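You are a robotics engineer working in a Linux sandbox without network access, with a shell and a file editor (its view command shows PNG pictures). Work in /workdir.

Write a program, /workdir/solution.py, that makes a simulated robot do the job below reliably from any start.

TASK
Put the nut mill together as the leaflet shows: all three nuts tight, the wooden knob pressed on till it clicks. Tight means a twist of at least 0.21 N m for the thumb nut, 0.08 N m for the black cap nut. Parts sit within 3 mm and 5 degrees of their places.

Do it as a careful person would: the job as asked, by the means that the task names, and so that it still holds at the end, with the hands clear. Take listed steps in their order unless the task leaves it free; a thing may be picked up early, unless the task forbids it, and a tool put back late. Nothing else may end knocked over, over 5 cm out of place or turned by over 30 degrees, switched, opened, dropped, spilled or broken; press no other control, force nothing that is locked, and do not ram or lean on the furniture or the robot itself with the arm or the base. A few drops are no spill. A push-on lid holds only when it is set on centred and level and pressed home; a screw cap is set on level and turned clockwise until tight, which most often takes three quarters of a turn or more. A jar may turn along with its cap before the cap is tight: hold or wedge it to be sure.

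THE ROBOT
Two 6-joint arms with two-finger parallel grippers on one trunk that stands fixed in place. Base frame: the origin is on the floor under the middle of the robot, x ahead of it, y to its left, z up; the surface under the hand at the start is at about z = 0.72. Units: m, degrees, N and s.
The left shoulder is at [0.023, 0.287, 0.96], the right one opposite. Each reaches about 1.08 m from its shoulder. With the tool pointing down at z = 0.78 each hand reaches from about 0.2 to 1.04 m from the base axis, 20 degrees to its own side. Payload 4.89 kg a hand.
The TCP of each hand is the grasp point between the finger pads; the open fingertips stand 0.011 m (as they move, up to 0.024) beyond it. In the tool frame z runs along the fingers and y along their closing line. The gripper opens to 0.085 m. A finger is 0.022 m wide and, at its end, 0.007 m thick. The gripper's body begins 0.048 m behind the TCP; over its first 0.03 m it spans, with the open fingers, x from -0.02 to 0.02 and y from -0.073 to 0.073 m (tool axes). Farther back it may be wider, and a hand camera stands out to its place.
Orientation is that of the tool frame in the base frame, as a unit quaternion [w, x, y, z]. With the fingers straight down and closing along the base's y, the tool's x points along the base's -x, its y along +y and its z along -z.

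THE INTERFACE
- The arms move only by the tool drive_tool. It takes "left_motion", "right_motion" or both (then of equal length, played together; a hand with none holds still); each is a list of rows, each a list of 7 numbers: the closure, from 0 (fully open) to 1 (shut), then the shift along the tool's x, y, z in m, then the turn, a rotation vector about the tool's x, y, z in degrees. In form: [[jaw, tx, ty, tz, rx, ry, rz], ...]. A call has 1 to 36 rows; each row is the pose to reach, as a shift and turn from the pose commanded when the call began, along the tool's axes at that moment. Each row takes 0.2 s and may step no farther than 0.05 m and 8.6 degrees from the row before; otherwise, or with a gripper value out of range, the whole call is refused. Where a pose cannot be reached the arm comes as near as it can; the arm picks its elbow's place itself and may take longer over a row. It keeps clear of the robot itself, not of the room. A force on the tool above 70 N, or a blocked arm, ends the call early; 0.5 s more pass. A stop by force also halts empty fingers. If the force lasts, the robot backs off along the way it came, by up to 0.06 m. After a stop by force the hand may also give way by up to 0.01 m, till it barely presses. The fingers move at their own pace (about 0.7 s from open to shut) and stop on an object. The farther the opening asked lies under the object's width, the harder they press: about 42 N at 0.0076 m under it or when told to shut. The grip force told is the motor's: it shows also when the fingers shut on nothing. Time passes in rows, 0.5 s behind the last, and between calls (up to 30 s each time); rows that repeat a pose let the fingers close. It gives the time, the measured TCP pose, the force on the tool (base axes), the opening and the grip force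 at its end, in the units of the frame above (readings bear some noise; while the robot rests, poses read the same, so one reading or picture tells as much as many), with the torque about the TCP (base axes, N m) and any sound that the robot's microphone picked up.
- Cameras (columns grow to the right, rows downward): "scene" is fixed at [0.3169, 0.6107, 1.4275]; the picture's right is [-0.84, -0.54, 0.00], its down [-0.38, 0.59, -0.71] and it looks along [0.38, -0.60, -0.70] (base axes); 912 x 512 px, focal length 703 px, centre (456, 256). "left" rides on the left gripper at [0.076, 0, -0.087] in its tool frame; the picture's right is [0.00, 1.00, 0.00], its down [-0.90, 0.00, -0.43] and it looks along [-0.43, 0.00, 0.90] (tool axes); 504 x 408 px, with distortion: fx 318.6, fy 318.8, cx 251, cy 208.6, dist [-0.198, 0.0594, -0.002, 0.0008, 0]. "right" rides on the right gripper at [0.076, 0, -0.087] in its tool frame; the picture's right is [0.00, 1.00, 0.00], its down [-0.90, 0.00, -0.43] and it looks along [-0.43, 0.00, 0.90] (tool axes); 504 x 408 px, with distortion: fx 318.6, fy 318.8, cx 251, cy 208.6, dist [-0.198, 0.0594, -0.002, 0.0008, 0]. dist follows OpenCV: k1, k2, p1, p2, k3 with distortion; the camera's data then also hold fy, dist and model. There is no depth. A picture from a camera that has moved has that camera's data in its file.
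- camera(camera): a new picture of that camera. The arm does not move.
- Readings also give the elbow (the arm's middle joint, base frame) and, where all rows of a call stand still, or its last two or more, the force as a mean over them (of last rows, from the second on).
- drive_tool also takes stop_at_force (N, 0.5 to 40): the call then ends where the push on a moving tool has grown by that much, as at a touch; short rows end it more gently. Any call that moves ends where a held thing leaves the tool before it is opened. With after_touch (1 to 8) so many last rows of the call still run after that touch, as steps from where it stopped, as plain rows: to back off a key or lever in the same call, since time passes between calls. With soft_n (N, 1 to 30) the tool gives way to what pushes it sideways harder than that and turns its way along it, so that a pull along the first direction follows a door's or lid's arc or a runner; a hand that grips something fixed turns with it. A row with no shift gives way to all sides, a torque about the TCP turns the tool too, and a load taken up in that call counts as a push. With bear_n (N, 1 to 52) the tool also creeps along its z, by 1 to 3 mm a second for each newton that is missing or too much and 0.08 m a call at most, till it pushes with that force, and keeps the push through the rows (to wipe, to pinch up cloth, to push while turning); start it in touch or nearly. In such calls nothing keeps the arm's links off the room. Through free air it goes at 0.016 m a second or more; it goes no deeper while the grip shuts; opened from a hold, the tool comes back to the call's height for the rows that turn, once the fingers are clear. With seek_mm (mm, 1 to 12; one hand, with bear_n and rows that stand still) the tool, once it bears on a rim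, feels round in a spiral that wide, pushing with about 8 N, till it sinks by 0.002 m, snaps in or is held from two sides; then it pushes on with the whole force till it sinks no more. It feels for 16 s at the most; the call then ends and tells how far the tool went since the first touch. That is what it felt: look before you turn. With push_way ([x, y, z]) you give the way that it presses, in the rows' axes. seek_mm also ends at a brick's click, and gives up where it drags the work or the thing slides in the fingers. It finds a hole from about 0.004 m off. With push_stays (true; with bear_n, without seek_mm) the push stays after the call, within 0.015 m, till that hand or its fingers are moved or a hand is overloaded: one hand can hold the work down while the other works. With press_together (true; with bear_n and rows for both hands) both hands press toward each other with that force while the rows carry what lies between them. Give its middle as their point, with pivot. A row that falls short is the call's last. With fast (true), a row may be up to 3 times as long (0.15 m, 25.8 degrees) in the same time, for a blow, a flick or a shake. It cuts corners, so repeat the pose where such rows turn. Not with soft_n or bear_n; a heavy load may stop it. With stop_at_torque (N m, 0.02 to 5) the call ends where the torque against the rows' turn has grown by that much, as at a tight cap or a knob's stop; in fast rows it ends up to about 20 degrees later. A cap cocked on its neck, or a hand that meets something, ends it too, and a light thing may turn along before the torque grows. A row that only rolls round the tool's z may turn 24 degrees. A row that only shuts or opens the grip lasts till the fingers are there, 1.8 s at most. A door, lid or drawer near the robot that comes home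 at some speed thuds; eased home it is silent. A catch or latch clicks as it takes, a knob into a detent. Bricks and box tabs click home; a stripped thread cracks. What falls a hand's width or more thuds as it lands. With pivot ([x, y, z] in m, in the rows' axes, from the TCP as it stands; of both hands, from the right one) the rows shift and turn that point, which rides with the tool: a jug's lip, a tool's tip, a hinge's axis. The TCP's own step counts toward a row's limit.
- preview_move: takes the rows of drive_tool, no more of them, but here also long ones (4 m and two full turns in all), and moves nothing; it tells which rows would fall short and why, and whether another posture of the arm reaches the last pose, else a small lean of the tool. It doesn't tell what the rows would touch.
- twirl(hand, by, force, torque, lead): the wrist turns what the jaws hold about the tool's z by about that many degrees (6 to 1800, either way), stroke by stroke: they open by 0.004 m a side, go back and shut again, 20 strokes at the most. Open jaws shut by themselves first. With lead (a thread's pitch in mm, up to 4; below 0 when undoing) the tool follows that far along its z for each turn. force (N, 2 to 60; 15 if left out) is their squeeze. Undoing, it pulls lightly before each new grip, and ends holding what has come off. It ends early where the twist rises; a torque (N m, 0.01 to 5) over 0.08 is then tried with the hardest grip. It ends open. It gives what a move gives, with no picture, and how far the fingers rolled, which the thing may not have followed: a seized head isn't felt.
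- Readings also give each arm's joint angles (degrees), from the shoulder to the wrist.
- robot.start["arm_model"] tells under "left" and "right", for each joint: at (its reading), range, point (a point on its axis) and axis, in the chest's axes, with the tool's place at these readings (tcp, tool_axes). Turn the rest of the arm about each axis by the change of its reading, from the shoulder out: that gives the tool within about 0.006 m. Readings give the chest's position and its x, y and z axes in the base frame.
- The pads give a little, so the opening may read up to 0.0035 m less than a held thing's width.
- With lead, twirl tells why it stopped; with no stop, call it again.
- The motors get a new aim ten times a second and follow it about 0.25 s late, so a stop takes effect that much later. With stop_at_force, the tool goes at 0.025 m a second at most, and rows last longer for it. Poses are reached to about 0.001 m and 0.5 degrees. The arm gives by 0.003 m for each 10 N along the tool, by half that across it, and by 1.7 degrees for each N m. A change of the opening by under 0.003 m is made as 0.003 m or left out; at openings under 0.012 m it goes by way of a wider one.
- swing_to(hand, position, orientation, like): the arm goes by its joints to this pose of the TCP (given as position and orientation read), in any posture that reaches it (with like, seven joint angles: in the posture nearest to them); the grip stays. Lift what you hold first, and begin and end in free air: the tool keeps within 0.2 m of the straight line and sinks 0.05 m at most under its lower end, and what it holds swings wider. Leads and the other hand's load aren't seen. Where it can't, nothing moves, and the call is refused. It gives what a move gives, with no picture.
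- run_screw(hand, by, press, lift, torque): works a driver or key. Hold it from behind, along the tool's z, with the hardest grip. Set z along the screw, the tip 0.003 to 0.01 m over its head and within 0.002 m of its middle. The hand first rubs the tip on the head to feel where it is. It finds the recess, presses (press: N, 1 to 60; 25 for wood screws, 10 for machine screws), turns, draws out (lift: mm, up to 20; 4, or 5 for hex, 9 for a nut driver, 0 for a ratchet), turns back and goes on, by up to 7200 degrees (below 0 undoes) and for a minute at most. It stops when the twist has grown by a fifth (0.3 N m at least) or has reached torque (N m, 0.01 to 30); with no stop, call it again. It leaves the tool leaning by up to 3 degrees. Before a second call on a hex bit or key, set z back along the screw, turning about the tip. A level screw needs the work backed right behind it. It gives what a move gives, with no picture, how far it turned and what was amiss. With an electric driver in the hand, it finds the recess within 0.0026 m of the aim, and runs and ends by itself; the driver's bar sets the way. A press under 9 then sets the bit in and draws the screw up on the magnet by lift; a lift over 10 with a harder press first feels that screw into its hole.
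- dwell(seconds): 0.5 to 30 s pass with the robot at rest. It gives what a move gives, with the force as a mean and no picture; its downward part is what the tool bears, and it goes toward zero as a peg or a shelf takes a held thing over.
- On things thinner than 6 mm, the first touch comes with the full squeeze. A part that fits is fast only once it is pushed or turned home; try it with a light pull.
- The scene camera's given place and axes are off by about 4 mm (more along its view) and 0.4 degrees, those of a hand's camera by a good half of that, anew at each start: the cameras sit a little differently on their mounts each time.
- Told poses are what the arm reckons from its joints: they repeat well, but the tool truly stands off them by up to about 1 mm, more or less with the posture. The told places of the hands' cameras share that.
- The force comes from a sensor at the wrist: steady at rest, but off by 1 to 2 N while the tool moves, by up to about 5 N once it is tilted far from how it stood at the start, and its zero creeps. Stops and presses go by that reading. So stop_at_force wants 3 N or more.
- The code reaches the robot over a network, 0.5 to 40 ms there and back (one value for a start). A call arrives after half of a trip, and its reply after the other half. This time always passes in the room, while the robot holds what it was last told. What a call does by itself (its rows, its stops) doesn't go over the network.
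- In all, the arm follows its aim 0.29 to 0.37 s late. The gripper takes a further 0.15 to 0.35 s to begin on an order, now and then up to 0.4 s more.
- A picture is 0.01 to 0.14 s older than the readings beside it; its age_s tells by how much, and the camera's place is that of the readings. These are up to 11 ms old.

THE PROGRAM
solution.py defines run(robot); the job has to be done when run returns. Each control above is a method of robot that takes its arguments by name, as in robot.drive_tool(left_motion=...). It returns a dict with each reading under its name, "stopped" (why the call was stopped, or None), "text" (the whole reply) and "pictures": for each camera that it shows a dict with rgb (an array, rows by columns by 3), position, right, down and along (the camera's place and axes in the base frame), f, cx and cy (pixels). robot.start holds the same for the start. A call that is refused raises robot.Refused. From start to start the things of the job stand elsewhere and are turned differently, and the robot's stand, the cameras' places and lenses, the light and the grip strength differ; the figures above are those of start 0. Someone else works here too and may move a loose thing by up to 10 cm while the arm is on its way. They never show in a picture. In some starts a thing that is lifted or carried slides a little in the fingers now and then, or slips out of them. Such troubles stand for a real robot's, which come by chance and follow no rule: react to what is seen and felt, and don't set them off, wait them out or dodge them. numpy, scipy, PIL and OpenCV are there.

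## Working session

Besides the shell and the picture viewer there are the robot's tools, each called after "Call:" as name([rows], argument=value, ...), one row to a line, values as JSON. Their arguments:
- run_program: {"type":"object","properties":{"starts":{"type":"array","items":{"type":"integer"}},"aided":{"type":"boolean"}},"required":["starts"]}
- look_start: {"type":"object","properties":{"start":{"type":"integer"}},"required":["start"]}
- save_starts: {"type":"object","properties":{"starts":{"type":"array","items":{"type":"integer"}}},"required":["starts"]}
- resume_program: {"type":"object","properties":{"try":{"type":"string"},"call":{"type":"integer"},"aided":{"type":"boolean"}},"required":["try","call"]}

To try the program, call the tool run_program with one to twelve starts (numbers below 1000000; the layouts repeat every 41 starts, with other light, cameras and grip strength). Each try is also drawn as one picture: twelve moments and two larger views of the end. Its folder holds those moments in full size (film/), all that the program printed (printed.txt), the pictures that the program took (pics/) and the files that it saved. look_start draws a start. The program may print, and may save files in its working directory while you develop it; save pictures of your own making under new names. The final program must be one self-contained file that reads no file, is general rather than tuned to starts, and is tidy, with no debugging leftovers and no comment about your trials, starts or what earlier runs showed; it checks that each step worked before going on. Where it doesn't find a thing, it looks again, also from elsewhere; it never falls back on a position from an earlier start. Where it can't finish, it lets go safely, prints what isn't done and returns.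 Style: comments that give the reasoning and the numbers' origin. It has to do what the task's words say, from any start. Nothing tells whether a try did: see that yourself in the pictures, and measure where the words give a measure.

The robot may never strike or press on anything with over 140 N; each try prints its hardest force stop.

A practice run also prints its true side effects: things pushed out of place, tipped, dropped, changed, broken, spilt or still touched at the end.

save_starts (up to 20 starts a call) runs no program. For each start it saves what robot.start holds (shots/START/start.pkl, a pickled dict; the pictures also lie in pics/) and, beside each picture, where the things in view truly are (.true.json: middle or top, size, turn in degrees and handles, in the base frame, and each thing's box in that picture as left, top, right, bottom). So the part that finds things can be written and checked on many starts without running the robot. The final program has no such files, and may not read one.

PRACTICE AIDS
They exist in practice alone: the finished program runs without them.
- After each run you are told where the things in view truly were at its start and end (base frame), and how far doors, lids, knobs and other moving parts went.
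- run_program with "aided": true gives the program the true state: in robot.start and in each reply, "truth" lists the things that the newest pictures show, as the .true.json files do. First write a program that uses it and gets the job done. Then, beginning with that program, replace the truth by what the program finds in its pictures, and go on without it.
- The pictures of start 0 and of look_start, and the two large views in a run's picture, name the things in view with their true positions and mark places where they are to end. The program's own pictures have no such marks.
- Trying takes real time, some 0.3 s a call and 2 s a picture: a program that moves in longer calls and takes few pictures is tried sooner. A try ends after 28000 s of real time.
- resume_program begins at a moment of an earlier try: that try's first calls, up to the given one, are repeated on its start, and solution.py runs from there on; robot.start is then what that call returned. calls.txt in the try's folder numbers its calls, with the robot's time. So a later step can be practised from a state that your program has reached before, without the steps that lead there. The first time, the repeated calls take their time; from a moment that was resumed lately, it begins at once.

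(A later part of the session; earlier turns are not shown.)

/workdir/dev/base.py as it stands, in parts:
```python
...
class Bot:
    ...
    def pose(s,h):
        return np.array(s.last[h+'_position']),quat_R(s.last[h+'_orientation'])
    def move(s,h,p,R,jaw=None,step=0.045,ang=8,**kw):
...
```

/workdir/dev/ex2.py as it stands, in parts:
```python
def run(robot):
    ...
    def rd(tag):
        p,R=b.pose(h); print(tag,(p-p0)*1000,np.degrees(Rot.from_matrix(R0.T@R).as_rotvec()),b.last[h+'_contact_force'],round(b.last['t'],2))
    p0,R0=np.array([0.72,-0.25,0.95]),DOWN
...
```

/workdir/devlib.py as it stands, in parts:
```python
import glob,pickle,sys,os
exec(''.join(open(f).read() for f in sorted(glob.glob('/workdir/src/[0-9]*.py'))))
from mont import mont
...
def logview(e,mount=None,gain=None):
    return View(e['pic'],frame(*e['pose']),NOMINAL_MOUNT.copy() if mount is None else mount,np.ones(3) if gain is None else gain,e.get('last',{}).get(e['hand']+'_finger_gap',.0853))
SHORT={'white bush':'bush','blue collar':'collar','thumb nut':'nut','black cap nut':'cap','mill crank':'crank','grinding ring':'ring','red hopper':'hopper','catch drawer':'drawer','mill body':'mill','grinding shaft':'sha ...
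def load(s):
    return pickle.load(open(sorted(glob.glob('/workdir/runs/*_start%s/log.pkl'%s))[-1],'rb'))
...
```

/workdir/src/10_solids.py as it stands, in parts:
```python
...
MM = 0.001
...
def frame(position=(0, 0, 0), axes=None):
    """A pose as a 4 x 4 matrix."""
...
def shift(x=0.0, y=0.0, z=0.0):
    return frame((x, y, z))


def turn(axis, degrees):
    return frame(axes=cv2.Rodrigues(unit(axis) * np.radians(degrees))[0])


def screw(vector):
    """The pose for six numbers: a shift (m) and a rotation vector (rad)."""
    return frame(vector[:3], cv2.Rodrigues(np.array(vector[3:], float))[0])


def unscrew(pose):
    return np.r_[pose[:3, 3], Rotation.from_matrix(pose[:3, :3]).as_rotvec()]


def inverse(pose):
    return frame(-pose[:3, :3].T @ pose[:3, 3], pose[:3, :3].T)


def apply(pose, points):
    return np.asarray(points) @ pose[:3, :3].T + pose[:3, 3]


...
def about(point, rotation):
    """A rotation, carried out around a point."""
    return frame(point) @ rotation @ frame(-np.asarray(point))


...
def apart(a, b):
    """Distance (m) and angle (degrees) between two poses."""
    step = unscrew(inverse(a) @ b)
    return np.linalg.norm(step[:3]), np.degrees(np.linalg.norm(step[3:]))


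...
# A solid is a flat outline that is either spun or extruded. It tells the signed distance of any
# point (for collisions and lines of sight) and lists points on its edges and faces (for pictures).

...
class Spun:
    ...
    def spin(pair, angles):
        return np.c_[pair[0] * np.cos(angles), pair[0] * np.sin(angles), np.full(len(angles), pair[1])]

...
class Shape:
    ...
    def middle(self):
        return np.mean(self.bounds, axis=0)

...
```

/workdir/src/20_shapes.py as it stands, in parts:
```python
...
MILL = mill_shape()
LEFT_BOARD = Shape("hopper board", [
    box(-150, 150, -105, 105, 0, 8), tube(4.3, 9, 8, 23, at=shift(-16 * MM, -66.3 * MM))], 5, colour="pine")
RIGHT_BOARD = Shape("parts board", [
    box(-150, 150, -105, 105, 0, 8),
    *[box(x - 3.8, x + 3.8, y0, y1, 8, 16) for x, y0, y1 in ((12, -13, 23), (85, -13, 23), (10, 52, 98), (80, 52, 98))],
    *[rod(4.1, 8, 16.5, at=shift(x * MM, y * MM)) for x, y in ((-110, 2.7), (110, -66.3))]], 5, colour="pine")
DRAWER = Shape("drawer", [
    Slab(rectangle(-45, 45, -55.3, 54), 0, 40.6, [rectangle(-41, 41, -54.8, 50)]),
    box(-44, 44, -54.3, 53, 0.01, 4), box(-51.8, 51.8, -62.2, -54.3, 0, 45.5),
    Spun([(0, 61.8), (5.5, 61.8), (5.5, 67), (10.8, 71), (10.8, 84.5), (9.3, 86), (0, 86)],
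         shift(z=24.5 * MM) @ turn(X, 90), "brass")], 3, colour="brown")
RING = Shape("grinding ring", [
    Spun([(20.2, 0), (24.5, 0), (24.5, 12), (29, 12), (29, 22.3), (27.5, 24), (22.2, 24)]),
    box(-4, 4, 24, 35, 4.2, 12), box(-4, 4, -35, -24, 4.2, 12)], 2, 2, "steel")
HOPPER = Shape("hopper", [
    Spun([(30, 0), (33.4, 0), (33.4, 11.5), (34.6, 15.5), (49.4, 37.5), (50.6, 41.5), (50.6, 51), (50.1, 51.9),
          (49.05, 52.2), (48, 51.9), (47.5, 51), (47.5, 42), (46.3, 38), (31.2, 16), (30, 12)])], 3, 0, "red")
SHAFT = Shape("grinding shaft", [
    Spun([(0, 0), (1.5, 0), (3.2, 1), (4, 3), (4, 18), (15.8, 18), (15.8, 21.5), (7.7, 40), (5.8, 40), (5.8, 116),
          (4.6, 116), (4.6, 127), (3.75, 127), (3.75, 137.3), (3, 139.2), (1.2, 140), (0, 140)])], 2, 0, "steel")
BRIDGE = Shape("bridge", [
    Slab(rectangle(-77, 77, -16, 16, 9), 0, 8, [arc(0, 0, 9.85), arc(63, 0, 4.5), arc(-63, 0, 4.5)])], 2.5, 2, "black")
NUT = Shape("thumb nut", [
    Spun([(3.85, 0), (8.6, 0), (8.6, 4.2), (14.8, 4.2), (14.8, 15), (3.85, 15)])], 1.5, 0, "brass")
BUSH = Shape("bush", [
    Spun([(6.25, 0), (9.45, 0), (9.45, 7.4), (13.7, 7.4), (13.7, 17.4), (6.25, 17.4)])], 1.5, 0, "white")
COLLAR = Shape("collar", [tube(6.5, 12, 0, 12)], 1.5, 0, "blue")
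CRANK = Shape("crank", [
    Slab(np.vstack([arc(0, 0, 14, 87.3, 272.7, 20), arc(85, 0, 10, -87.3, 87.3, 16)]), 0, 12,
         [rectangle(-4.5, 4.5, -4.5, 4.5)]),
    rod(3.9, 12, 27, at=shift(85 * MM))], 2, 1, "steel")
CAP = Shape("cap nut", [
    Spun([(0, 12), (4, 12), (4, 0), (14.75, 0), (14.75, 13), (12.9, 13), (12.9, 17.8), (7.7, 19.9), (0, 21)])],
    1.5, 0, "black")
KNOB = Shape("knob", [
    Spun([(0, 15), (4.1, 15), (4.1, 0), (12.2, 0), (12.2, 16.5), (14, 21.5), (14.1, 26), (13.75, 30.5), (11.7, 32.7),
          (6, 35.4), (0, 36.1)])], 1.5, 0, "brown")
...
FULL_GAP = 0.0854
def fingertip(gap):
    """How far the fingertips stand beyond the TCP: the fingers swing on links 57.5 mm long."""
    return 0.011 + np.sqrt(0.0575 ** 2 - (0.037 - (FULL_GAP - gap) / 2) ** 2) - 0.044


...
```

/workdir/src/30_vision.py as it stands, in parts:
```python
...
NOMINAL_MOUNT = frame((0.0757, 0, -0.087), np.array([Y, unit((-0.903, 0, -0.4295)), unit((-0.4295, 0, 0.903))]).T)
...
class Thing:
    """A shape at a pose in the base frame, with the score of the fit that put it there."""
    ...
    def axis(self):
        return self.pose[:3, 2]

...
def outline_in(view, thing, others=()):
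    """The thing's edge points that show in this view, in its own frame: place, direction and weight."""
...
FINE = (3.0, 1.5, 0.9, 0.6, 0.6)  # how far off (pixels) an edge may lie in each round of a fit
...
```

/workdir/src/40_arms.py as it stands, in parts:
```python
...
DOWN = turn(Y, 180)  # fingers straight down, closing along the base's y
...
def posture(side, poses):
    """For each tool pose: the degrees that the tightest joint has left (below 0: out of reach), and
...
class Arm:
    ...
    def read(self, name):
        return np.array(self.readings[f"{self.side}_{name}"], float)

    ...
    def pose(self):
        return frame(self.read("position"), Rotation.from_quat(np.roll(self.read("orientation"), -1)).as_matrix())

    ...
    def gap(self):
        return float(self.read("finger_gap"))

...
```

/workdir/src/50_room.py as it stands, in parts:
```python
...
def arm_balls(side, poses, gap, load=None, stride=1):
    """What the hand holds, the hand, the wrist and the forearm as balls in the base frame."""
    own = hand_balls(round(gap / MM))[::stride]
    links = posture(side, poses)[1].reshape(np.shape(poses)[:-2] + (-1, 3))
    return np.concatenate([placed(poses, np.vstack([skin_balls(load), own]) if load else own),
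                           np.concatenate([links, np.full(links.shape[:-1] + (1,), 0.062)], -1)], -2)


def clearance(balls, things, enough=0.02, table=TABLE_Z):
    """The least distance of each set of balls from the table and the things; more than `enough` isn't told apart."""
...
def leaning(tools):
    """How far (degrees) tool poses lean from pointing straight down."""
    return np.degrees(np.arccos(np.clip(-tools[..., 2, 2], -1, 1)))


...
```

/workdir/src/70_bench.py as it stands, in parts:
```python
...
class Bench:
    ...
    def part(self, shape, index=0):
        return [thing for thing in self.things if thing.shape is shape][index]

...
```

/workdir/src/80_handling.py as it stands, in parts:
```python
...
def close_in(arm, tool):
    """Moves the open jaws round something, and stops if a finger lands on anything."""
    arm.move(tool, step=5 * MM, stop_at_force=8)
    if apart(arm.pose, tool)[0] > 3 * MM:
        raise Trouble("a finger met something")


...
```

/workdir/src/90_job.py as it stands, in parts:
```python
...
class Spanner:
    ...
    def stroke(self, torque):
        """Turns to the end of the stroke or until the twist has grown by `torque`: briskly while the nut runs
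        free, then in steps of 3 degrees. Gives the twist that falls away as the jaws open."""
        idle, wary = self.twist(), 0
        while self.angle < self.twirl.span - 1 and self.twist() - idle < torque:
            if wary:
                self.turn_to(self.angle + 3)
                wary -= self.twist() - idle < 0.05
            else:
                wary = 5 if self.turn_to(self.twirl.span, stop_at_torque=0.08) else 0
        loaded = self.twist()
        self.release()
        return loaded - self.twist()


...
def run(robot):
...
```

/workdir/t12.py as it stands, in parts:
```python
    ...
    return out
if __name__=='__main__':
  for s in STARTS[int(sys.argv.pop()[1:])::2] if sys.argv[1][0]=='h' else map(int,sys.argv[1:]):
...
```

```bash
cd /workdir && cat > mock.py <<'E'
"""Kinematic stand-in for the robot: catches Python bugs and planning failures. Vision is stubbed."""
import glob,pickle,sys,time,traceback,resource
exec(''.join(open(f).read() for f in sorted(glob.glob('/workdir/src/[0-9]*.py'))))
np.set_printoptions(precision=3,suppress=True,linewidth=160)
SH=dict(mill=MILL,lboard=LEFT_BOARD,rboard=RIGHT_BOARD,drawer=DRAWER,ring=RING,hopper=HOPPER,shaft=SHAFT,bridge=BRIDGE,nut=NUT,bush=BUSH,collar=COLLAR,crank=CRANK,cap=CAP,knob=KNOB)
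VERBOSE=False
class Refused(Exception): pass
class Robot:
    Refused=Refused
    def __init__(s,start):
        F=pickle.load(open('/workdir/v/found%d.pkl'%start,'rb')); s.W={}
        for h in F.values():
            for k,p in h.items():
                if k.rstrip('2') in SH: s.W[k]=Thing(SH[k.rstrip('2')],p.copy(),.5)
        s.mill=s.W['mill']; s.t=0; s.calls=0; s.pics=0
        s.pose={'left':frame((.65,.12,1.005))@DOWN,'right':frame((.65,-.38,1.02))@DOWN}; s.gap={'left':FULL_GAP,'right':FULL_GAP}
        s.hold={'left':None,'right':None}; s.M={'left':0,'right':0}; s.spin={}; s.heard=None; s.clicked=False
        s.start=s.reply(None)
    def reply(s,stopped):
        r={'stopped':stopped,'t':s.t}
        for h in s.pose:
            r[h+'_position']=s.pose[h][:3,3].copy(); r[h+'_orientation']=np.roll(Rotation.from_matrix(s.pose[h][:3,:3]).as_quat(),1)
            r[h+'_finger_gap']=s.gap[h]; r[h+'_contact_force']=[0,0,0]; r[h+'_moment']=[0,0,s.M[h]]
        if s.heard: r['heard']=s.heard; s.heard=None
        return r
    def camera(s,camera):
        s.pics+=1; s.t+=.1; c=s.pose[camera]@NOMINAL_MOUNT
        return {'pictures':{camera:dict(rgb=np.zeros((408,504,3),np.uint8),right=c[:3,0],down=c[:3,1],along=c[:3,2],f=318.,cx=251,cy=208)}}
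    def local(s,th): return inverse(s.mill.pose)@th.pose
    def jaws(s,h,want):
        if want>s.gap[h]:
            s.gap[h]=want
            if s.hold[h]:
                n=s.hold[h][0]; s.hold[h]=None; s.M[h]=0; th=s.W[n]; p=s.local(th)[:3,3]/MM
                if VERBOSE: print('   let go',n,p,'axis',th.axis)
                if n=='drawer' and abs(p[0])<2: th.pose=s.mill.pose@shift(0,p[1]*MM,.01)
                for m,z in dict(ring=80,hopper=91.5,shaft=61,bridge=146,bush=146.5,collar=164,crank=176).items():
                    if n==m and np.hypot(*p[:2])<2:
                        if th.axis[2]<0: th.pose=th.pose@about(th.shape.middle,turn(Y,180))
                        th.pose[2,3]=s.mill.pose[2,3]+z*MM
                if n=='knob' and p[2]>150: th.pose[2,3]=s.mill.pose[2,3]+.194
            return
        if s.hold[h]: return
        best=None
        for n,th in s.W.items():
            P=apply(inverse(s.pose[h])@th.pose,th.shape.skin); tip=fingertip(s.gap[h])
            P=P[(abs(P[:,0])<.011)&(P[:,2]<tip+MM)&(P[:,2]>tip-.038)&(abs(P[:,1])<s.gap[h]/2)]
            if len(P) and (not best or np.ptp(P[:,1])>best[0]): best=np.ptp(P[:,1]),n
        if best and best[1]=='shaft' and s.local(s.W['shaft'])[2,3]>.05: s.gap[h]=.0086; return
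        if best and best[0]>want:
            s.gap[h]=best[0]; s.hold[h]=best[1],inverse(s.pose[h])@s.W[best[1]].pose
            if VERBOSE: print('   holds',best[1],'%.1f'%(best[0]*1000),h,'lean %.0f'%leaning(s.pose[h]))
        else: s.gap[h]=want
    def drive_tool(s,left_motion=None,right_motion=None,**o):
        h='left' if left_motion else 'right'; rows=np.array(left_motion or right_motion); s.calls+=1
        assert 1<=len(rows)<=36 and 0<=rows[:,0].min() and rows[:,0].max()<=1,rows
        base=prev=s.pose[h]; stopped=None; s.t+=.6
        poses=[base@screw(np.r_[r[1:4],np.radians(r[4:])]) for r in rows]
        for a,b in zip([base]+poses,poses):
            d=unscrew(inverse(a)@b); ang=np.degrees(np.linalg.norm(d[3:])); roll=np.degrees(np.linalg.norm(d[3:5]))<.3 and np.linalg.norm(d[:3])<.002
            if np.linalg.norm(d[:3])>.05 or ang>(24 if roll else 8.6): print('ROW TOO LONG',d[:3],np.degrees(d[3:]),where())
        room=posture(h,np.array(poses))[0].min()
        if room<0: print('  OUT OF REACH %.1f'%room,where())
        g0=s.gap[h]; s.jaws(h,(1-rows[0,0])*FULL_GAP)
        if len(rows)==1 and abs(g0-s.gap[h])>MM: s.t+=.8
        worst=(1,None)
        for p in poses:
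            s.t+=max(.2,apart(s.pose[h],p)[0]/.025 if 'stop_at_force' in o else 0)
            if s.hold[h]:
                n,rel=s.hold[h]; th=s.W[n]; q=s.local(th)[:3,3]/MM; thread={'nut':(154,161),'nut2':(154,161),'cap':(188,196)}.get(n)
                turned=-np.degrees(unscrew(p@inverse(s.pose[h]))[5])
                if thread and q[2]>150 and q[2]<thread[1]+2.6 and (abs(turned)>.5 or n in s.spin):
                    if n=='cap' and s.spin.get(n,0)>2300 and apart(s.pose[{'left':'right','right':'left'}[h]],s.mill.pose)[0]>.3:
                        for m in('crank',)+(('knob',) if s.local(s.W['knob'])[2,3]>.15 else ()): s.W[m].pose=about(th.pose[:3,3],turn(Z,-turned))@s.W[m].pose
                    else:
                        s.spin[n]=s.spin.get(n,0)+turned; full=(thread[1]-thread[0])/1.25*360
                        th.pose[2,3]=s.mill.pose[2,3]+max(thread[0],thread[1]-s.spin[n]/360*1.25)*MM; s.M[h]=max(0,s.spin[n]-full)*.0125
                        if s.M[h]>o.get('stop_at_torque',9): stopped='torque'
                else: th.pose=p@rel
            s.pose[h]=p
            d=s.W['drawer']; q=apply(inverse(d.pose),apply(p,(0,0,fingertip(0))))
            if s.gap[h]<MM and abs(q[0])<.01 and -.1<q[1]<0 and 0<q[2]<.05:
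                y=s.local(d)[1,3]+q[1]+.1
                if y>-.0055: y=-.0055; stopped='force'
                d.pose=s.mill.pose@shift(0,y,.01)
            for n,th in s.W.items():
                if not s.hold[h] or n!=s.hold[h][0]:
                    c=clearance(arm_balls(h,p,s.gap[h],stride=2),[th],.005,-np.inf); worst=min(worst,(float(c),n))
            if stopped: break
        if o.get('bear_n',0)>=30 and not s.clicked: s.clicked=True; s.heard='click'; s.W['knob'].pose[2,3]=s.mill.pose[2,3]+.188
        if worst[0]<0 and VERBOSE: print('   touches %s %.1f'%(worst[1],worst[0]*1000),where())
        return s.reply(stopped)
def where(): return '/'.join(f.name for f in traceback.extract_stack()[3:-2] if f.name not in('drive','move','<lambda>','persist','run'))
def true_near(shape,pose,far=.012):
    c=[t for t in R.W.values() if t.shape is shape]; t=min(c,key=lambda t:np.linalg.norm(t.middle-apply(pose,shape.middle)))
    return t if np.linalg.norm(t.middle-apply(pose,shape.middle))<far else None
def fit(shape,pose,views,slack,others=(),widths=FINE,at=None):
    t=true_near(shape,pose)
    if not t: return pose,0.05
    for v in views:
        if len(outline_in(v,t,[o for o in others if o.shape is not shape])[0])<25: print('  few edge points',shape.name,len(outline_in(v,t,others)[0]),where())
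    if shape in(MILL,CRANK,DRAWER): return t.pose.copy(),.5
    return frame(t.middle-apply(pose,shape.middle))@pose,.5
def settle(shape,poses,views,known):
    t=true_near(shape,poses[0]); return Thing(shape,t.pose.copy(),.5) if t else Thing(shape,poses[0],.05)
class Search:
    def __init__(s,views,low,high,known): s.low,s.high,s.known=low,high,list(known)
    def find(s,shape,hints=(),places=5):
        for t in R.W.values():
            if t.shape is shape and np.all(t.middle[:2]>s.low) and np.all(t.middle[:2]<s.high) and not any(k.shape is shape and np.linalg.norm(k.middle-t.middle)<.02 for k in s.known): return Thing(shape,t.pose.copy(),.5)
        return Thing(shape,np.eye(4))
calibrate=face=face_mill=balance=lambda *a:None
nudged=lambda shape,poses,views:poses[8:]
colour_match=lambda *a:1.
_persist=persist
def persist(bench,name,step,tries=2):
    t,c=R.t,time.process_time(); ok=_persist(bench,name,step,tries)
    if VERBOSE: print('== %s sim %.0f cpu %.1f'%(name,R.t-t,time.process_time()-c))
    elif time.process_time()-c>12: print('  slow %s cpu %.0f'%(name,time.process_time()-c))
    return ok
_aside=set_aside
def set_aside(bench,part,*a,**k):
    t=time.process_time(); r=_aside(bench,part,*a,**k); print('  set aside',part.shape.name,r,'%.1fs'%(time.process_time()-t)); return r
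if __name__=='__main__':
    A=sys.argv[1:]; VERBOSE='v' in A; A=[a for a in A if a!='v']
    ALL=sorted(int(f[16:-4]) for f in glob.glob('/workdir/v/found*.pkl'))
    for start in ALL[int(A[0][1])::2] if A[0][0]=='h' else map(int,A):
        print('#### start',start); R=Robot(start); c=time.process_time()
        try: run(R)
        except Exception: traceback.print_exc(file=sys.stdout)
        print('sim %.0f cpu %.0f calls %d pics %d rss %d'%(R.t,time.process_time()-c,R.calls,R.pics,resource.getrusage(0).ru_maxrss/1000),flush=True)
E
cat par.sh; time python mock.py 42 v 2>&1 | tail -80
```

```text
#!/bin/bash
export OMP_NUM_THREADS=1 OPENBLAS_NUM_THREADS=1; python $1 h0 > v/o1.txt 2>&1 & python $1 h1 > v/o2.txt 2>&1; wait; sort -s -n -k1,1 v/o1.txt v/o2.txt | cut -c1-${2:-130}
#### start 42
== find the parts sim 81 cpu 4.7
   holds drawer 7.9 left lean 0
   let go drawer [ -0.    -47.801  11.45 ] axis [-0.002  0.005  1.   ]
== drawer sim 44 cpu 8.7
   holds ring 58.0 left lean 0
   touches mill -2.8 mount/insert/slide
   let go ring [-0. -0. 78.] axis [-0.002  0.005  1.   ]
== grinding ring sim 31 cpu 2.8
   holds hopper 4.7 left lean 0
   let go hopper [-0.004 -0.004 89.5  ] axis [-0.002  0.005  1.   ]
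== hopper sim 28 cpu 2.6
   holds shaft 11.6 left lean 49
   touches hopper -0.1 mount/insert/slide
   let go shaft [ 0.004 -0.002 59.   ] axis [-0.002  0.005  1.   ]
   touches hopper -0.1 mount/let_go/set_jaws
== grinding shaft sim 37 cpu 9.2
   holds bridge 32.0 right lean 0
  few edge points grinding shaft 0 mount/insert/shaft_lean
   let go bridge [ -0.   0. 144.] axis [-0.002  0.005  1.   ]
== bridge sim 33 cpu 3.2
   holds nut 29.6 right lean 0
   let go nut [ 63.007   0.016 159.   ] axis [-0.002  0.005  1.   ]
   holds nut 29.6 left lean 0
   let go nut [ 63.01    0.017 159.601] axis [-0.002  0.005  1.   ]
   holds nut 29.6 left lean 0
   let go nut [ 63.005   0.015 158.49 ] axis [-0.002  0.005  1.   ]
   holds nut 29.6 left lean 0
   let go nut [ 62.999   0.013 157.379] axis [-0.002  0.005  1.   ]
   holds nut 29.6 left lean 0
   let go nut [ 62.994   0.011 156.267] axis [-0.002  0.005  1.   ]
   holds nut 29.6 left lean 0
   let go nut [ 62.989   0.009 155.156] axis [-0.002  0.005  1.   ]
   holds nut 29.6 left lean 0
   let go nut [ 62.984   0.006 154.045] axis [-0.002  0.005  1.   ]
   holds nut 29.6 left lean 0
   let go nut [ 62.983   0.006 153.712] axis [-0.002  0.005  1.   ]
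== first thumb nut sim 126 cpu 5.0
   holds nut2 29.6 right lean 7
   let go nut2 [-62.997   0.001 159.   ] axis [-0.002  0.005  1.   ]
   holds nut2 29.6 right lean 0
   let go nut2 [-62.992   0.003 160.181] axis [-0.002  0.005  1.   ]
   holds nut2 29.6 right lean 0
   let go nut2 [-62.997   0.001 159.07 ] axis [-0.002  0.005  1.   ]
   holds nut2 29.6 right lean 0
   let go nut2 [-63.002  -0.001 157.959] axis [-0.002  0.005  1.   ]
   holds nut2 29.6 right lean 0
   let go nut2 [-63.007  -0.003 156.848] axis [-0.002  0.005  1.   ]
   holds nut2 29.6 right lean 0
   let go nut2 [-63.012  -0.005 155.736] axis [-0.002  0.005  1.   ]
   holds nut2 29.6 right lean 0
   let go nut2 [-63.017  -0.007 154.625] axis [-0.002  0.005  1.   ]
   holds nut2 29.6 right lean 0
   let go nut2 [-63.019  -0.008 154.292] axis [-0.002  0.005  1.   ]
== second thumb nut sim 127 cpu 6.6
   holds bush 27.4 left lean 0
   touches bridge -3.1 mount/insert/slide
   let go bush [ -0.002   0.002 144.5  ] axis [-0.002  0.005  1.   ]
   touches bridge -2.0 mount/let_go/set_jaws
== bush sim 36 cpu 6.5
   holds collar 24.0 left lean 33
   touches bush -0.4 mount/insert/slide
   let go collar [ -0.   0. 162.] axis [-0.002  0.005  1.   ]
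== collar sim 36 cpu 4.2
   touches shaft -0.1 fit_crank/square_shaft/set_jaws
   touches shaft -0.1 fit_crank/square_shaft
   holds crank 25.1 right lean 0
  few edge points grinding shaft 4 fit_crank/mount/insert/shaft_lean
   let go crank [ -0.001  -0.    174.   ] axis [-0.002  0.005  1.   ]
== crank sim 43 cpu 5.9
   holds cap 29.5 right lean 0
   let go cap [ 343.551 -134.39   194.652] axis [0. 0. 1.]
cap nut: the cap nut doesn't sit right
   touches cap -1.6 fit_cap/mount/locate/overview/look_at/try_to_go
   holds cap 29.5 right lean 0
   let go cap [ 343.551 -134.39   194.632] axis [0. 0. 1.]
cap nut: the cap nut doesn't sit right
== cap nut sim 111 cpu 9.2
Not done: cap nut, crank turned for the knob, knob, crank as in the leaflet
sim 740 cpu 69 calls 293 pics 109 rss 261
real	1m11.669s
user	1m8.587s
sys	0m1.832s
```

```bash
cd /workdir && sed -i 's/if thread and q\[2\]>150 and/if thread and abs(q[1])<3 and abs(q[0])<66 and q[2]>150 and/' mock.py && sed -i "s/resource.getrusage(0).ru_maxrss\/1000),flush=True)/resource.getrusage(0).ru_maxrss\/1000),[l.split()[1] for l in open('\/proc\/self\/status') if l[:3]=='Rss'],flush=True)/" mock.py && free -m && (export OMP_NUM_THREADS=1 OPENBLAS_NUM_THREADS=1; python mock.py 42 v > v/o1.txt 2>&1 & python mock.py 41 > v/o2.txt 2>&1; wait; tail -42 v/o1.txt; cat v/o2.txt)
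```

```text
               total        used        free      shared  buff/cache   available
Mem:            3984         327        3613          13         262        3657
Swap:              0           0           0
   holds collar 24.0 left lean 33
   touches bush -0.4 mount/insert/slide
   let go collar [ -0.   0. 162.] axis [-0.002  0.005  1.   ]
== collar sim 36 cpu 4.6
   touches shaft -0.1 fit_crank/square_shaft/set_jaws
   touches shaft -0.1 fit_crank/square_shaft
   holds crank 25.1 right lean 0
  few edge points grinding shaft 4 fit_crank/mount/insert/shaft_lean
   let go crank [ -0.001  -0.    174.   ] axis [-0.002  0.005  1.   ]
== crank sim 43 cpu 6.4
   holds cap 29.5 right lean 0
   let go cap [  0.003   0.013 194.   ] axis [-0.002  0.005  1.   ]
   holds cap 29.6 right lean 0
   let go cap [  0.007   0.015 194.891] axis [-0.002  0.005  1.   ]
   holds cap 29.6 right lean 0
   let go cap [  0.002   0.013 193.78 ] axis [-0.002  0.005  1.   ]
   holds cap 29.6 right lean 0
   let go cap [ -0.003   0.01  192.669] axis [-0.002  0.005  1.   ]
   holds cap 29.6 right lean 0
   let go cap [ -0.008   0.008 191.558] axis [-0.002  0.005  1.   ]
   holds cap 29.6 right lean 0
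   let go cap [ -0.013   0.006 190.447] axis [-0.002  0.005  1.   ]
   holds cap 29.5 right lean 0
   let go cap [ -0.018   0.004 189.336] axis [-0.002  0.005  1.   ]
   holds cap 29.5 right lean 0
   let go cap [ -0.024   0.002 188.225] axis [-0.002  0.005  1.   ]
   holds cap 29.5 right lean 0
   let go cap [ -0.025   0.002 188.002] axis [-0.002  0.005  1.   ]
== cap nut sim 155 cpu 12.0
   holds cap 29.5 right lean 0
   let go cap [ -0.025   0.002 188.002] axis [-0.002  0.005  1.   ]
== crank turned for the knob sim 32 cpu 1.8
   holds knob 28.1 left lean 27
  few edge points mill body 22 fit_knob/mount/insert/refit_mill
   let go knob [ 84.918  -0.01  185.22 ] axis [ 0.002 -0.005  1.   ]
   touches knob -6.4 fit_knob
   touches knob -6.4 fit_knob/press
   touches knob -6.4 fit_knob/press
== knob sim 48 cpu 6.3
== crank as in the leaflet sim 3 cpu 0.2
The nut mill is put together.
sim 866 cpu 95 calls 368 pics 101 rss 258 ['119620', '48376', '0']
#### start 41
  slow drawer cpu 12
  few edge points grinding shaft 0 mount/insert/shaft_lean
crank: the jaws missed the crank
crank: the jaws missed the crank
  slow crank cpu 18
Not done: crank, cap nut, crank turned for the knob, knob, crank as in the leaflet
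sim 677 cpu 86 calls 277 pics 90 rss 259 ['113200', '48648', '0']
```

```bash
cd /workdir && sed -i 's/(P\[:,2\]<tip+MM)/(P[:,2]<fingertip(s.gap[h])+.3*MM)/' mock.py && (export OMP_NUM_THREADS=1 OPENBLAS_NUM_THREADS=1; timeout 570 python mock.py 43 44 45 46 47 > v/o1.txt 2>&1 & timeout 570 python mock.py 41 v > v/o3.txt; timeout 450 python mock.py 48 49 50 > v/o2.txt 2>&1; wait; cat v/o1.txt; cat v/o2.txt; grep -A30 "== collar" v/o3.txt)
```

```text
#### start 43
  set aside grinding shaft True 37.9s
  slow grinding shaft cpu 55
  few edge points grinding shaft 0 mount/insert/shaft_lean
  few edge points grinding shaft 0 fit_crank/mount/insert/shaft_lean
  few edge points mill body 8 fit_knob/mount/insert/refit_mill
The nut mill is put together.
sim 856 cpu 131 calls 370 pics 105 rss 258 ['121708', '48616', '0']
#### start 44
  set aside drawer True 9.8s
  slow drawer cpu 18
  few edge points grinding shaft 0 mount/insert/shaft_lean
  set aside bush True 11.2s
  slow bush cpu 36
  few edge points grinding shaft 2 fit_crank/mount/insert/shaft_lean
  few edge points grinding shaft 19 fit_cap/mount/insert/shaft_lean
  few edge points mill body 23 fit_knob/mount/insert/refit_mill
The nut mill is put together.
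sim 879 cpu 105 calls 362 pics 107 rss 258 ['122940', '48616', '0']
#### start 45
  few edge points grinding shaft 0 mount/insert/shaft_lean
  few edge points grinding shaft 6 fit_crank/mount/insert/shaft_lean
  few edge points mill body 13 fit_knob/mount/insert/refit_mill
The nut mill is put together.
sim 798 cpu 58 calls 349 pics 99 rss 258 ['122940', '48616', '0']
#### start 46
  few edge points grinding shaft 0 mount/insert/shaft_lean
  few edge points grinding shaft 0 fit_crank/mount/insert/shaft_lean
  set aside knob True 11.7s
  slow knob cpu 24
The nut mill is put together.
sim 895 cpu 87 calls 377 pics 105 rss 258 ['122940', '48616', '0']
== collar sim 29 cpu 2.2
   touches shaft -0.1 fit_crank/square_shaft/set_jaws
   touches shaft -0.1 fit_crank/square_shaft
   holds crank 7.7 right lean 22
   let go crank [-162.193  -82.635    5.007] axis [0.003 0.003 1.   ]
  set aside crank True 3.3s
   holds crank 25.1 right lean 0
  few edge points grinding shaft 16 fit_crank/mount/insert/shaft_lean
   let go crank [  0.  -0. 174.] axis [-0.002  0.003  1.   ]
== crank sim 74 cpu 9.8
   holds cap 29.5 right lean 0
   let go cap [  0.012   0.01  194.   ] axis [-0.002  0.003  1.   ]
   holds cap 29.5 left lean 0
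   let go cap [  0.014   0.012 194.89 ] axis [-0.002  0.003  1.   ]
   holds cap 29.5 left lean 0
   let go cap [  0.011   0.009 193.779] axis [-0.002  0.003  1.   ]
   holds cap 29.5 left lean 0
   let go cap [  0.008   0.007 192.668] axis [-0.002  0.003  1.   ]
   holds cap 29.5 left lean 0
   let go cap [  0.005   0.004 191.557] axis [-0.002  0.003  1.   ]
   holds cap 29.5 left lean 0
   let go cap [  0.002   0.001 190.446] axis [-0.002  0.003  1.   ]
   holds cap 29.5 left lean 0
   let go cap [ -0.001  -0.001 189.335] axis [-0.002  0.003  1.   ]
   holds cap 29.5 left lean 0
   let go cap [ -0.003  -0.004 188.223] axis [-0.002  0.003  1.   ]
   holds cap 29.5 left lean 0
   let go cap [ -0.004  -0.005 188.001] axis [-0.002  0.003  1.   ]
== cap nut sim 146 cpu 11.2
   holds cap 29.5 right lean 0
   let go cap [ -0.004  -0.005 188.001] axis [-0.002  0.003  1.   ]
```

```bash
cd /workdir && (export OMP_NUM_THREADS=1 OPENBLAS_NUM_THREADS=1; nohup python -u mock.py 47 48 49 50 51 > v/o1.txt 2>&1 & nohup python -u mock.py 63 52 53 54 55 > v/o2.txt 2>&1 & ) ; df -h /workdir | tail -1; ls runs/017_start5 runs/017_start5/pics | head -30; cat runs/017_start5/trace.txt | tail -40 | cut -c1-220
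```

```text
/dev/vda        252G  2.3G   79G   3% /
runs/017_start5:
calls.txt
film
film.png
log.pkl
pics
printed.txt
solution.py
trace.txt

runs/017_start5/pics:
229_right.json
229_right.png
234_right.json
234_right.png
240_right.json
240_right.png
242_right.json
242_right.png
248_right.json
248_right.png
250_right.json
250_right.png
252_right.json
252_right.png
257_right.json
257_right.png
259_right.json
259_right.png
265_right.json
795.8 r [ 700.  -132.6  936.8] off [-0.05 -0.2   0.16] F [-0.4 -0.2  1.1] gap 30.0  
804.9 r [ 698.8 -131.6  936.4] off [-1.22  0.9  -0.32] F [-0.4 -0.5  0.9] gap 44.9  {'fingers rolled': 200.0, 'strokes': 2}
806.0 r [ 699.  -131.8  986.3] off [ 0.16 -0.29 -0.1 ] F [-0.4  0.3  1. ] gap 40.2  
809.0 r [ 685.4 -173.4  969.5] off [0.02 0.6  0.05] F [0.2 0.2 0.7] gap 85.0  
811.1 r [ 702.1 -242.1  895.8] off [ 2.73  6.14 73.79] F [-1.6 -2.   3.4] gap 86.2 stopped in row 7 (right hand): the force on the tool passed its limit at 86 N (the readings are from {'stops so far': '1, the hardest at 
814.3 r [ 721.9 -244.   804.6] off [ 0.72 -3.37  7.98] F [-1.8 -2.8  5.3] gap 85.0 stopped in row 11 (right hand): the force on the tool passed its limit at 70 N (the readings are fro {'stops so far': '2, the hardest at 
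820.5 r [ 714.1 -244.1  810.8] off [0.92 1.76 6.77] F [-0.9  1.1 15.7] gap 50.3  {'stops so far': '2, the hardest at 86 N'}
821.7 r [ 714.  -244.5  810.6] off [-7.64  3.35 55.8 ] F [1.2 2.1 3.9] gap 50.3 stopped in row 1 (right hand): the force on the tool changed by as much as was asked; the commanded  {'stops so far': '2, the hardest at 86 
823.4 r [ 713.2 -245.2  810.8] off [-0.8 -0.7  0.2] F [ 1.8 -1.1  5. ] gap 0.0  {'stops so far': '2, the hardest at 86 N'}
824.2 r [ 712.7 -244.2  819. ] off [-0.9   0.65 -1.  ] F [-0.5  0.1  0.4] gap 0.0  {'stops so far': '2, the hardest at 86 N'}
830.7 r [ 689.5 -344.9  840.2] off [-0.38  0.24  0.61] F [-0.5  1.   0.7] gap 0.0  {'stops so far': '2, the hardest at 86 N'}
832.3 r [ 689.2 -345.5  817.6] off [-0.68 -0.36  0.01] F [-0.4 -0.1  1.4] gap 0.0  {'stops so far': '2, the hardest at 86 N'}
833.8 r [ 689.2 -345.4  817.8] off [-0.68 -0.26  0.21] F [-0.7  0.   1.3] gap 48.4  {'stops so far': '2, the hardest at 86 N'}
834.9 r [ 697.9 -345.9  867.3] off [-0.5  -0.19  0.4 ] F [-0.6  0.   0.9] gap 48.4  {'stops so far': '2, the hardest at 86 N'}
840.2 r [ 651.6 -343.9  829.5] off [ 0.02 -0.08 -0.53] F [0.2 0.3 0.6] gap 85.0  {'stops so far': '2, the hardest at 86 N'}
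842.9 r [ 719.1 -244.4  798.6] off [-2.08 -2.77  1.98] F [-11.2 -10.2   5.8] gap 85.0  {'stops so far': '2, the hardest at 86 N'}
848.0 r [ 692.  -245.8  846. ] off [ 2.44  1.87 46.99] F [-6.5 -0.5 -6.3] gap 48.4  {'right hand out of reach, approached as far as the arm can': 'row 21 (row 21: joint 6 at its end (1 is at the shoulder); short by 0.002
849.2 r [ 694.3 -248.6  842.1] off [-15.57   0.25  88.76] F [-4.2 -0.6 -0.4] gap 48.0 stopped in row 2 (right hand): the force on the tool changed by as much as was asked; the commanded  {'right hand out of reach, approa
850.7 r [ 696.4 -248.1  842.5] off [2.1 0.5 0.4] F [ 0.2  0.2 -0.1] gap 0.0  {'stops so far': '2, the hardest at 86 N'}
851.6 r [ 696.2 -247.9  820.2] off [0.85 0.45 0.2 ] F [0.4 0.4 0. ] gap 0.0  {'stops so far': '2, the hardest at 86 N'}
852.8 r [ 695.7 -251.8  820.3] off [ 34.97 181.74 -10.89] F [ 0.2  0.6 -0.1] gap 0.0  {'right hand out of reach, approached as far as the arm can': 'row 2 (row 2: joint 6 at its end (1 is at the shoulder); short by 0.006
853.8 r [ 695.1 -255.7  820.3] off [ 35.05 178.27  10.11] F [ 0.   0.4 -0.4] gap 0.0  {'right hand out of reach, approached as far as the arm can': 'row 1 (row 1: joint 6 at its end (1 is at the shoulder); short by 0.006
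855.3 r [ 695.1 -255.6  820.4] off [0.  0.1 0.1] F [ 0.   0.1 -0.3] gap 40.2  {'stops so far': '2, the hardest at 86 N'}
856.4 r [ 677.4 -255.4  865.9] off [ 0.37 -0.42 -1.07] F [ 0.3  0.5 -0.3] gap 40.2  {'stops so far': '2, the hardest at 86 N'}
862.5 r [ 636.5 -335.7  969.9] off [ 0.42  0.67 -0.1 ] F [0.  0.1 1. ] gap 85.0  {'stops so far': '2, the hardest at 86 N'}
864.2 r [ 634.1 -339.7  834.8] off [-0.26  0.05  0.43] F [0.1 0.3 0.5] gap 85.0  {'stops so far': '2, the hardest at 86 N'}
867.0 r [ 720.9 -245.9  796.9] off [-0.28 -4.27  0.28] F [ -4.3 -15.3   0.9] gap 85.0  {'stops so far': '2, the hardest at 86 N'}
870.7 r [ 735.3 -238.8  832.9] off [ 4.59  0.4  28.54] F [ 0.2 -1.   0.2] gap 48.0 stopped in row 14 (right hand): the force on the tool passed its limit at 70 N (the readings are fro {'stops so far': '3, the hardest at 
871.8 r [ 734.9 -238.7  831.3] off [ 8.61  7.41 76.26] F [-0.1 -0.4  2.5] gap 48.4 stopped in row 1 (right hand): the force on the tool changed by as much as was asked; the commanded  {'stops so far': '3, the hardest at 
873.3 r [ 734.8 -238.5  831.2] off [-0.1  0.2 -0.1] F [0.  0.8 0.9] gap 0.0  {'stops so far': '3, the hardest at 86 N'}
874.2 r [ 734.7 -238.5  849.7] off [-0.15  0.1  -0.3 ] F [ 0.  -0.3  0.9] gap 0.0  {'stops so far': '3, the hardest at 86 N'}
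876.4 r [ 700.5 -217.9 1044.6] off [ 0.01  1.12 -0.09] F [-0.3  0.   0.4] gap 0.0  {'stops so far': '3, the hardest at 86 N'}
878.1 r [ 700.8 -217.8 1023. ] off [0.68 0.84 0.31] F [0.1 0.  1.1] gap 0.0  {'stops so far': '3, the hardest at 86 N'}
890.8 r [ 700.2 -215.9  942.4] off [  0.08   2.74 -80.29] F [0.1 0.2 1. ] gap 0.0  {'stops so far': '3, the hardest at 86 N'}
893.1 r [ 699.8 -215.7  913.7] off [ -0.4   0.2 -28.7] F [-3.8 -2.9 17.4] gap 0.0  {'stops so far': '3, the hardest at 86 N'}
895.6 r [ 699.7 -215.7  913.7] off [-0.1  0.   0. ] F [-6.3 -4.4 30. ] gap 0.0  {'stops so far': '3, the hardest at 86 N'}
898.0 r [ 699.6 -215.7  913.6] off [-0.1  0.  -0.1] F [-9.7 -5.2 44.6] gap 0.0  {'stops so far': '3, the hardest at 86 N'}
900.4 r [ 700.  -215.9  913.7] off [ 0.4 -0.2  0.1] F [-0.8 -0.3  0. ] gap 40.2  {'stops so far': '3, the hardest at 86 N'}
901.5 r [ 700.4 -216.   941.9] off [  0.8    1.05 -21.73] F [-0.3  0.1  0.3] gap 40.2  {'stops so far': '3, the hardest at 86 N'}
903.4 r [ 684.5 -216.3  973.8] off [ -0.2   0.5 -10.7] F [-0.1  0.1  0. ] gap 85.0  {'stops so far': '3, the hardest at 86 N'}
```

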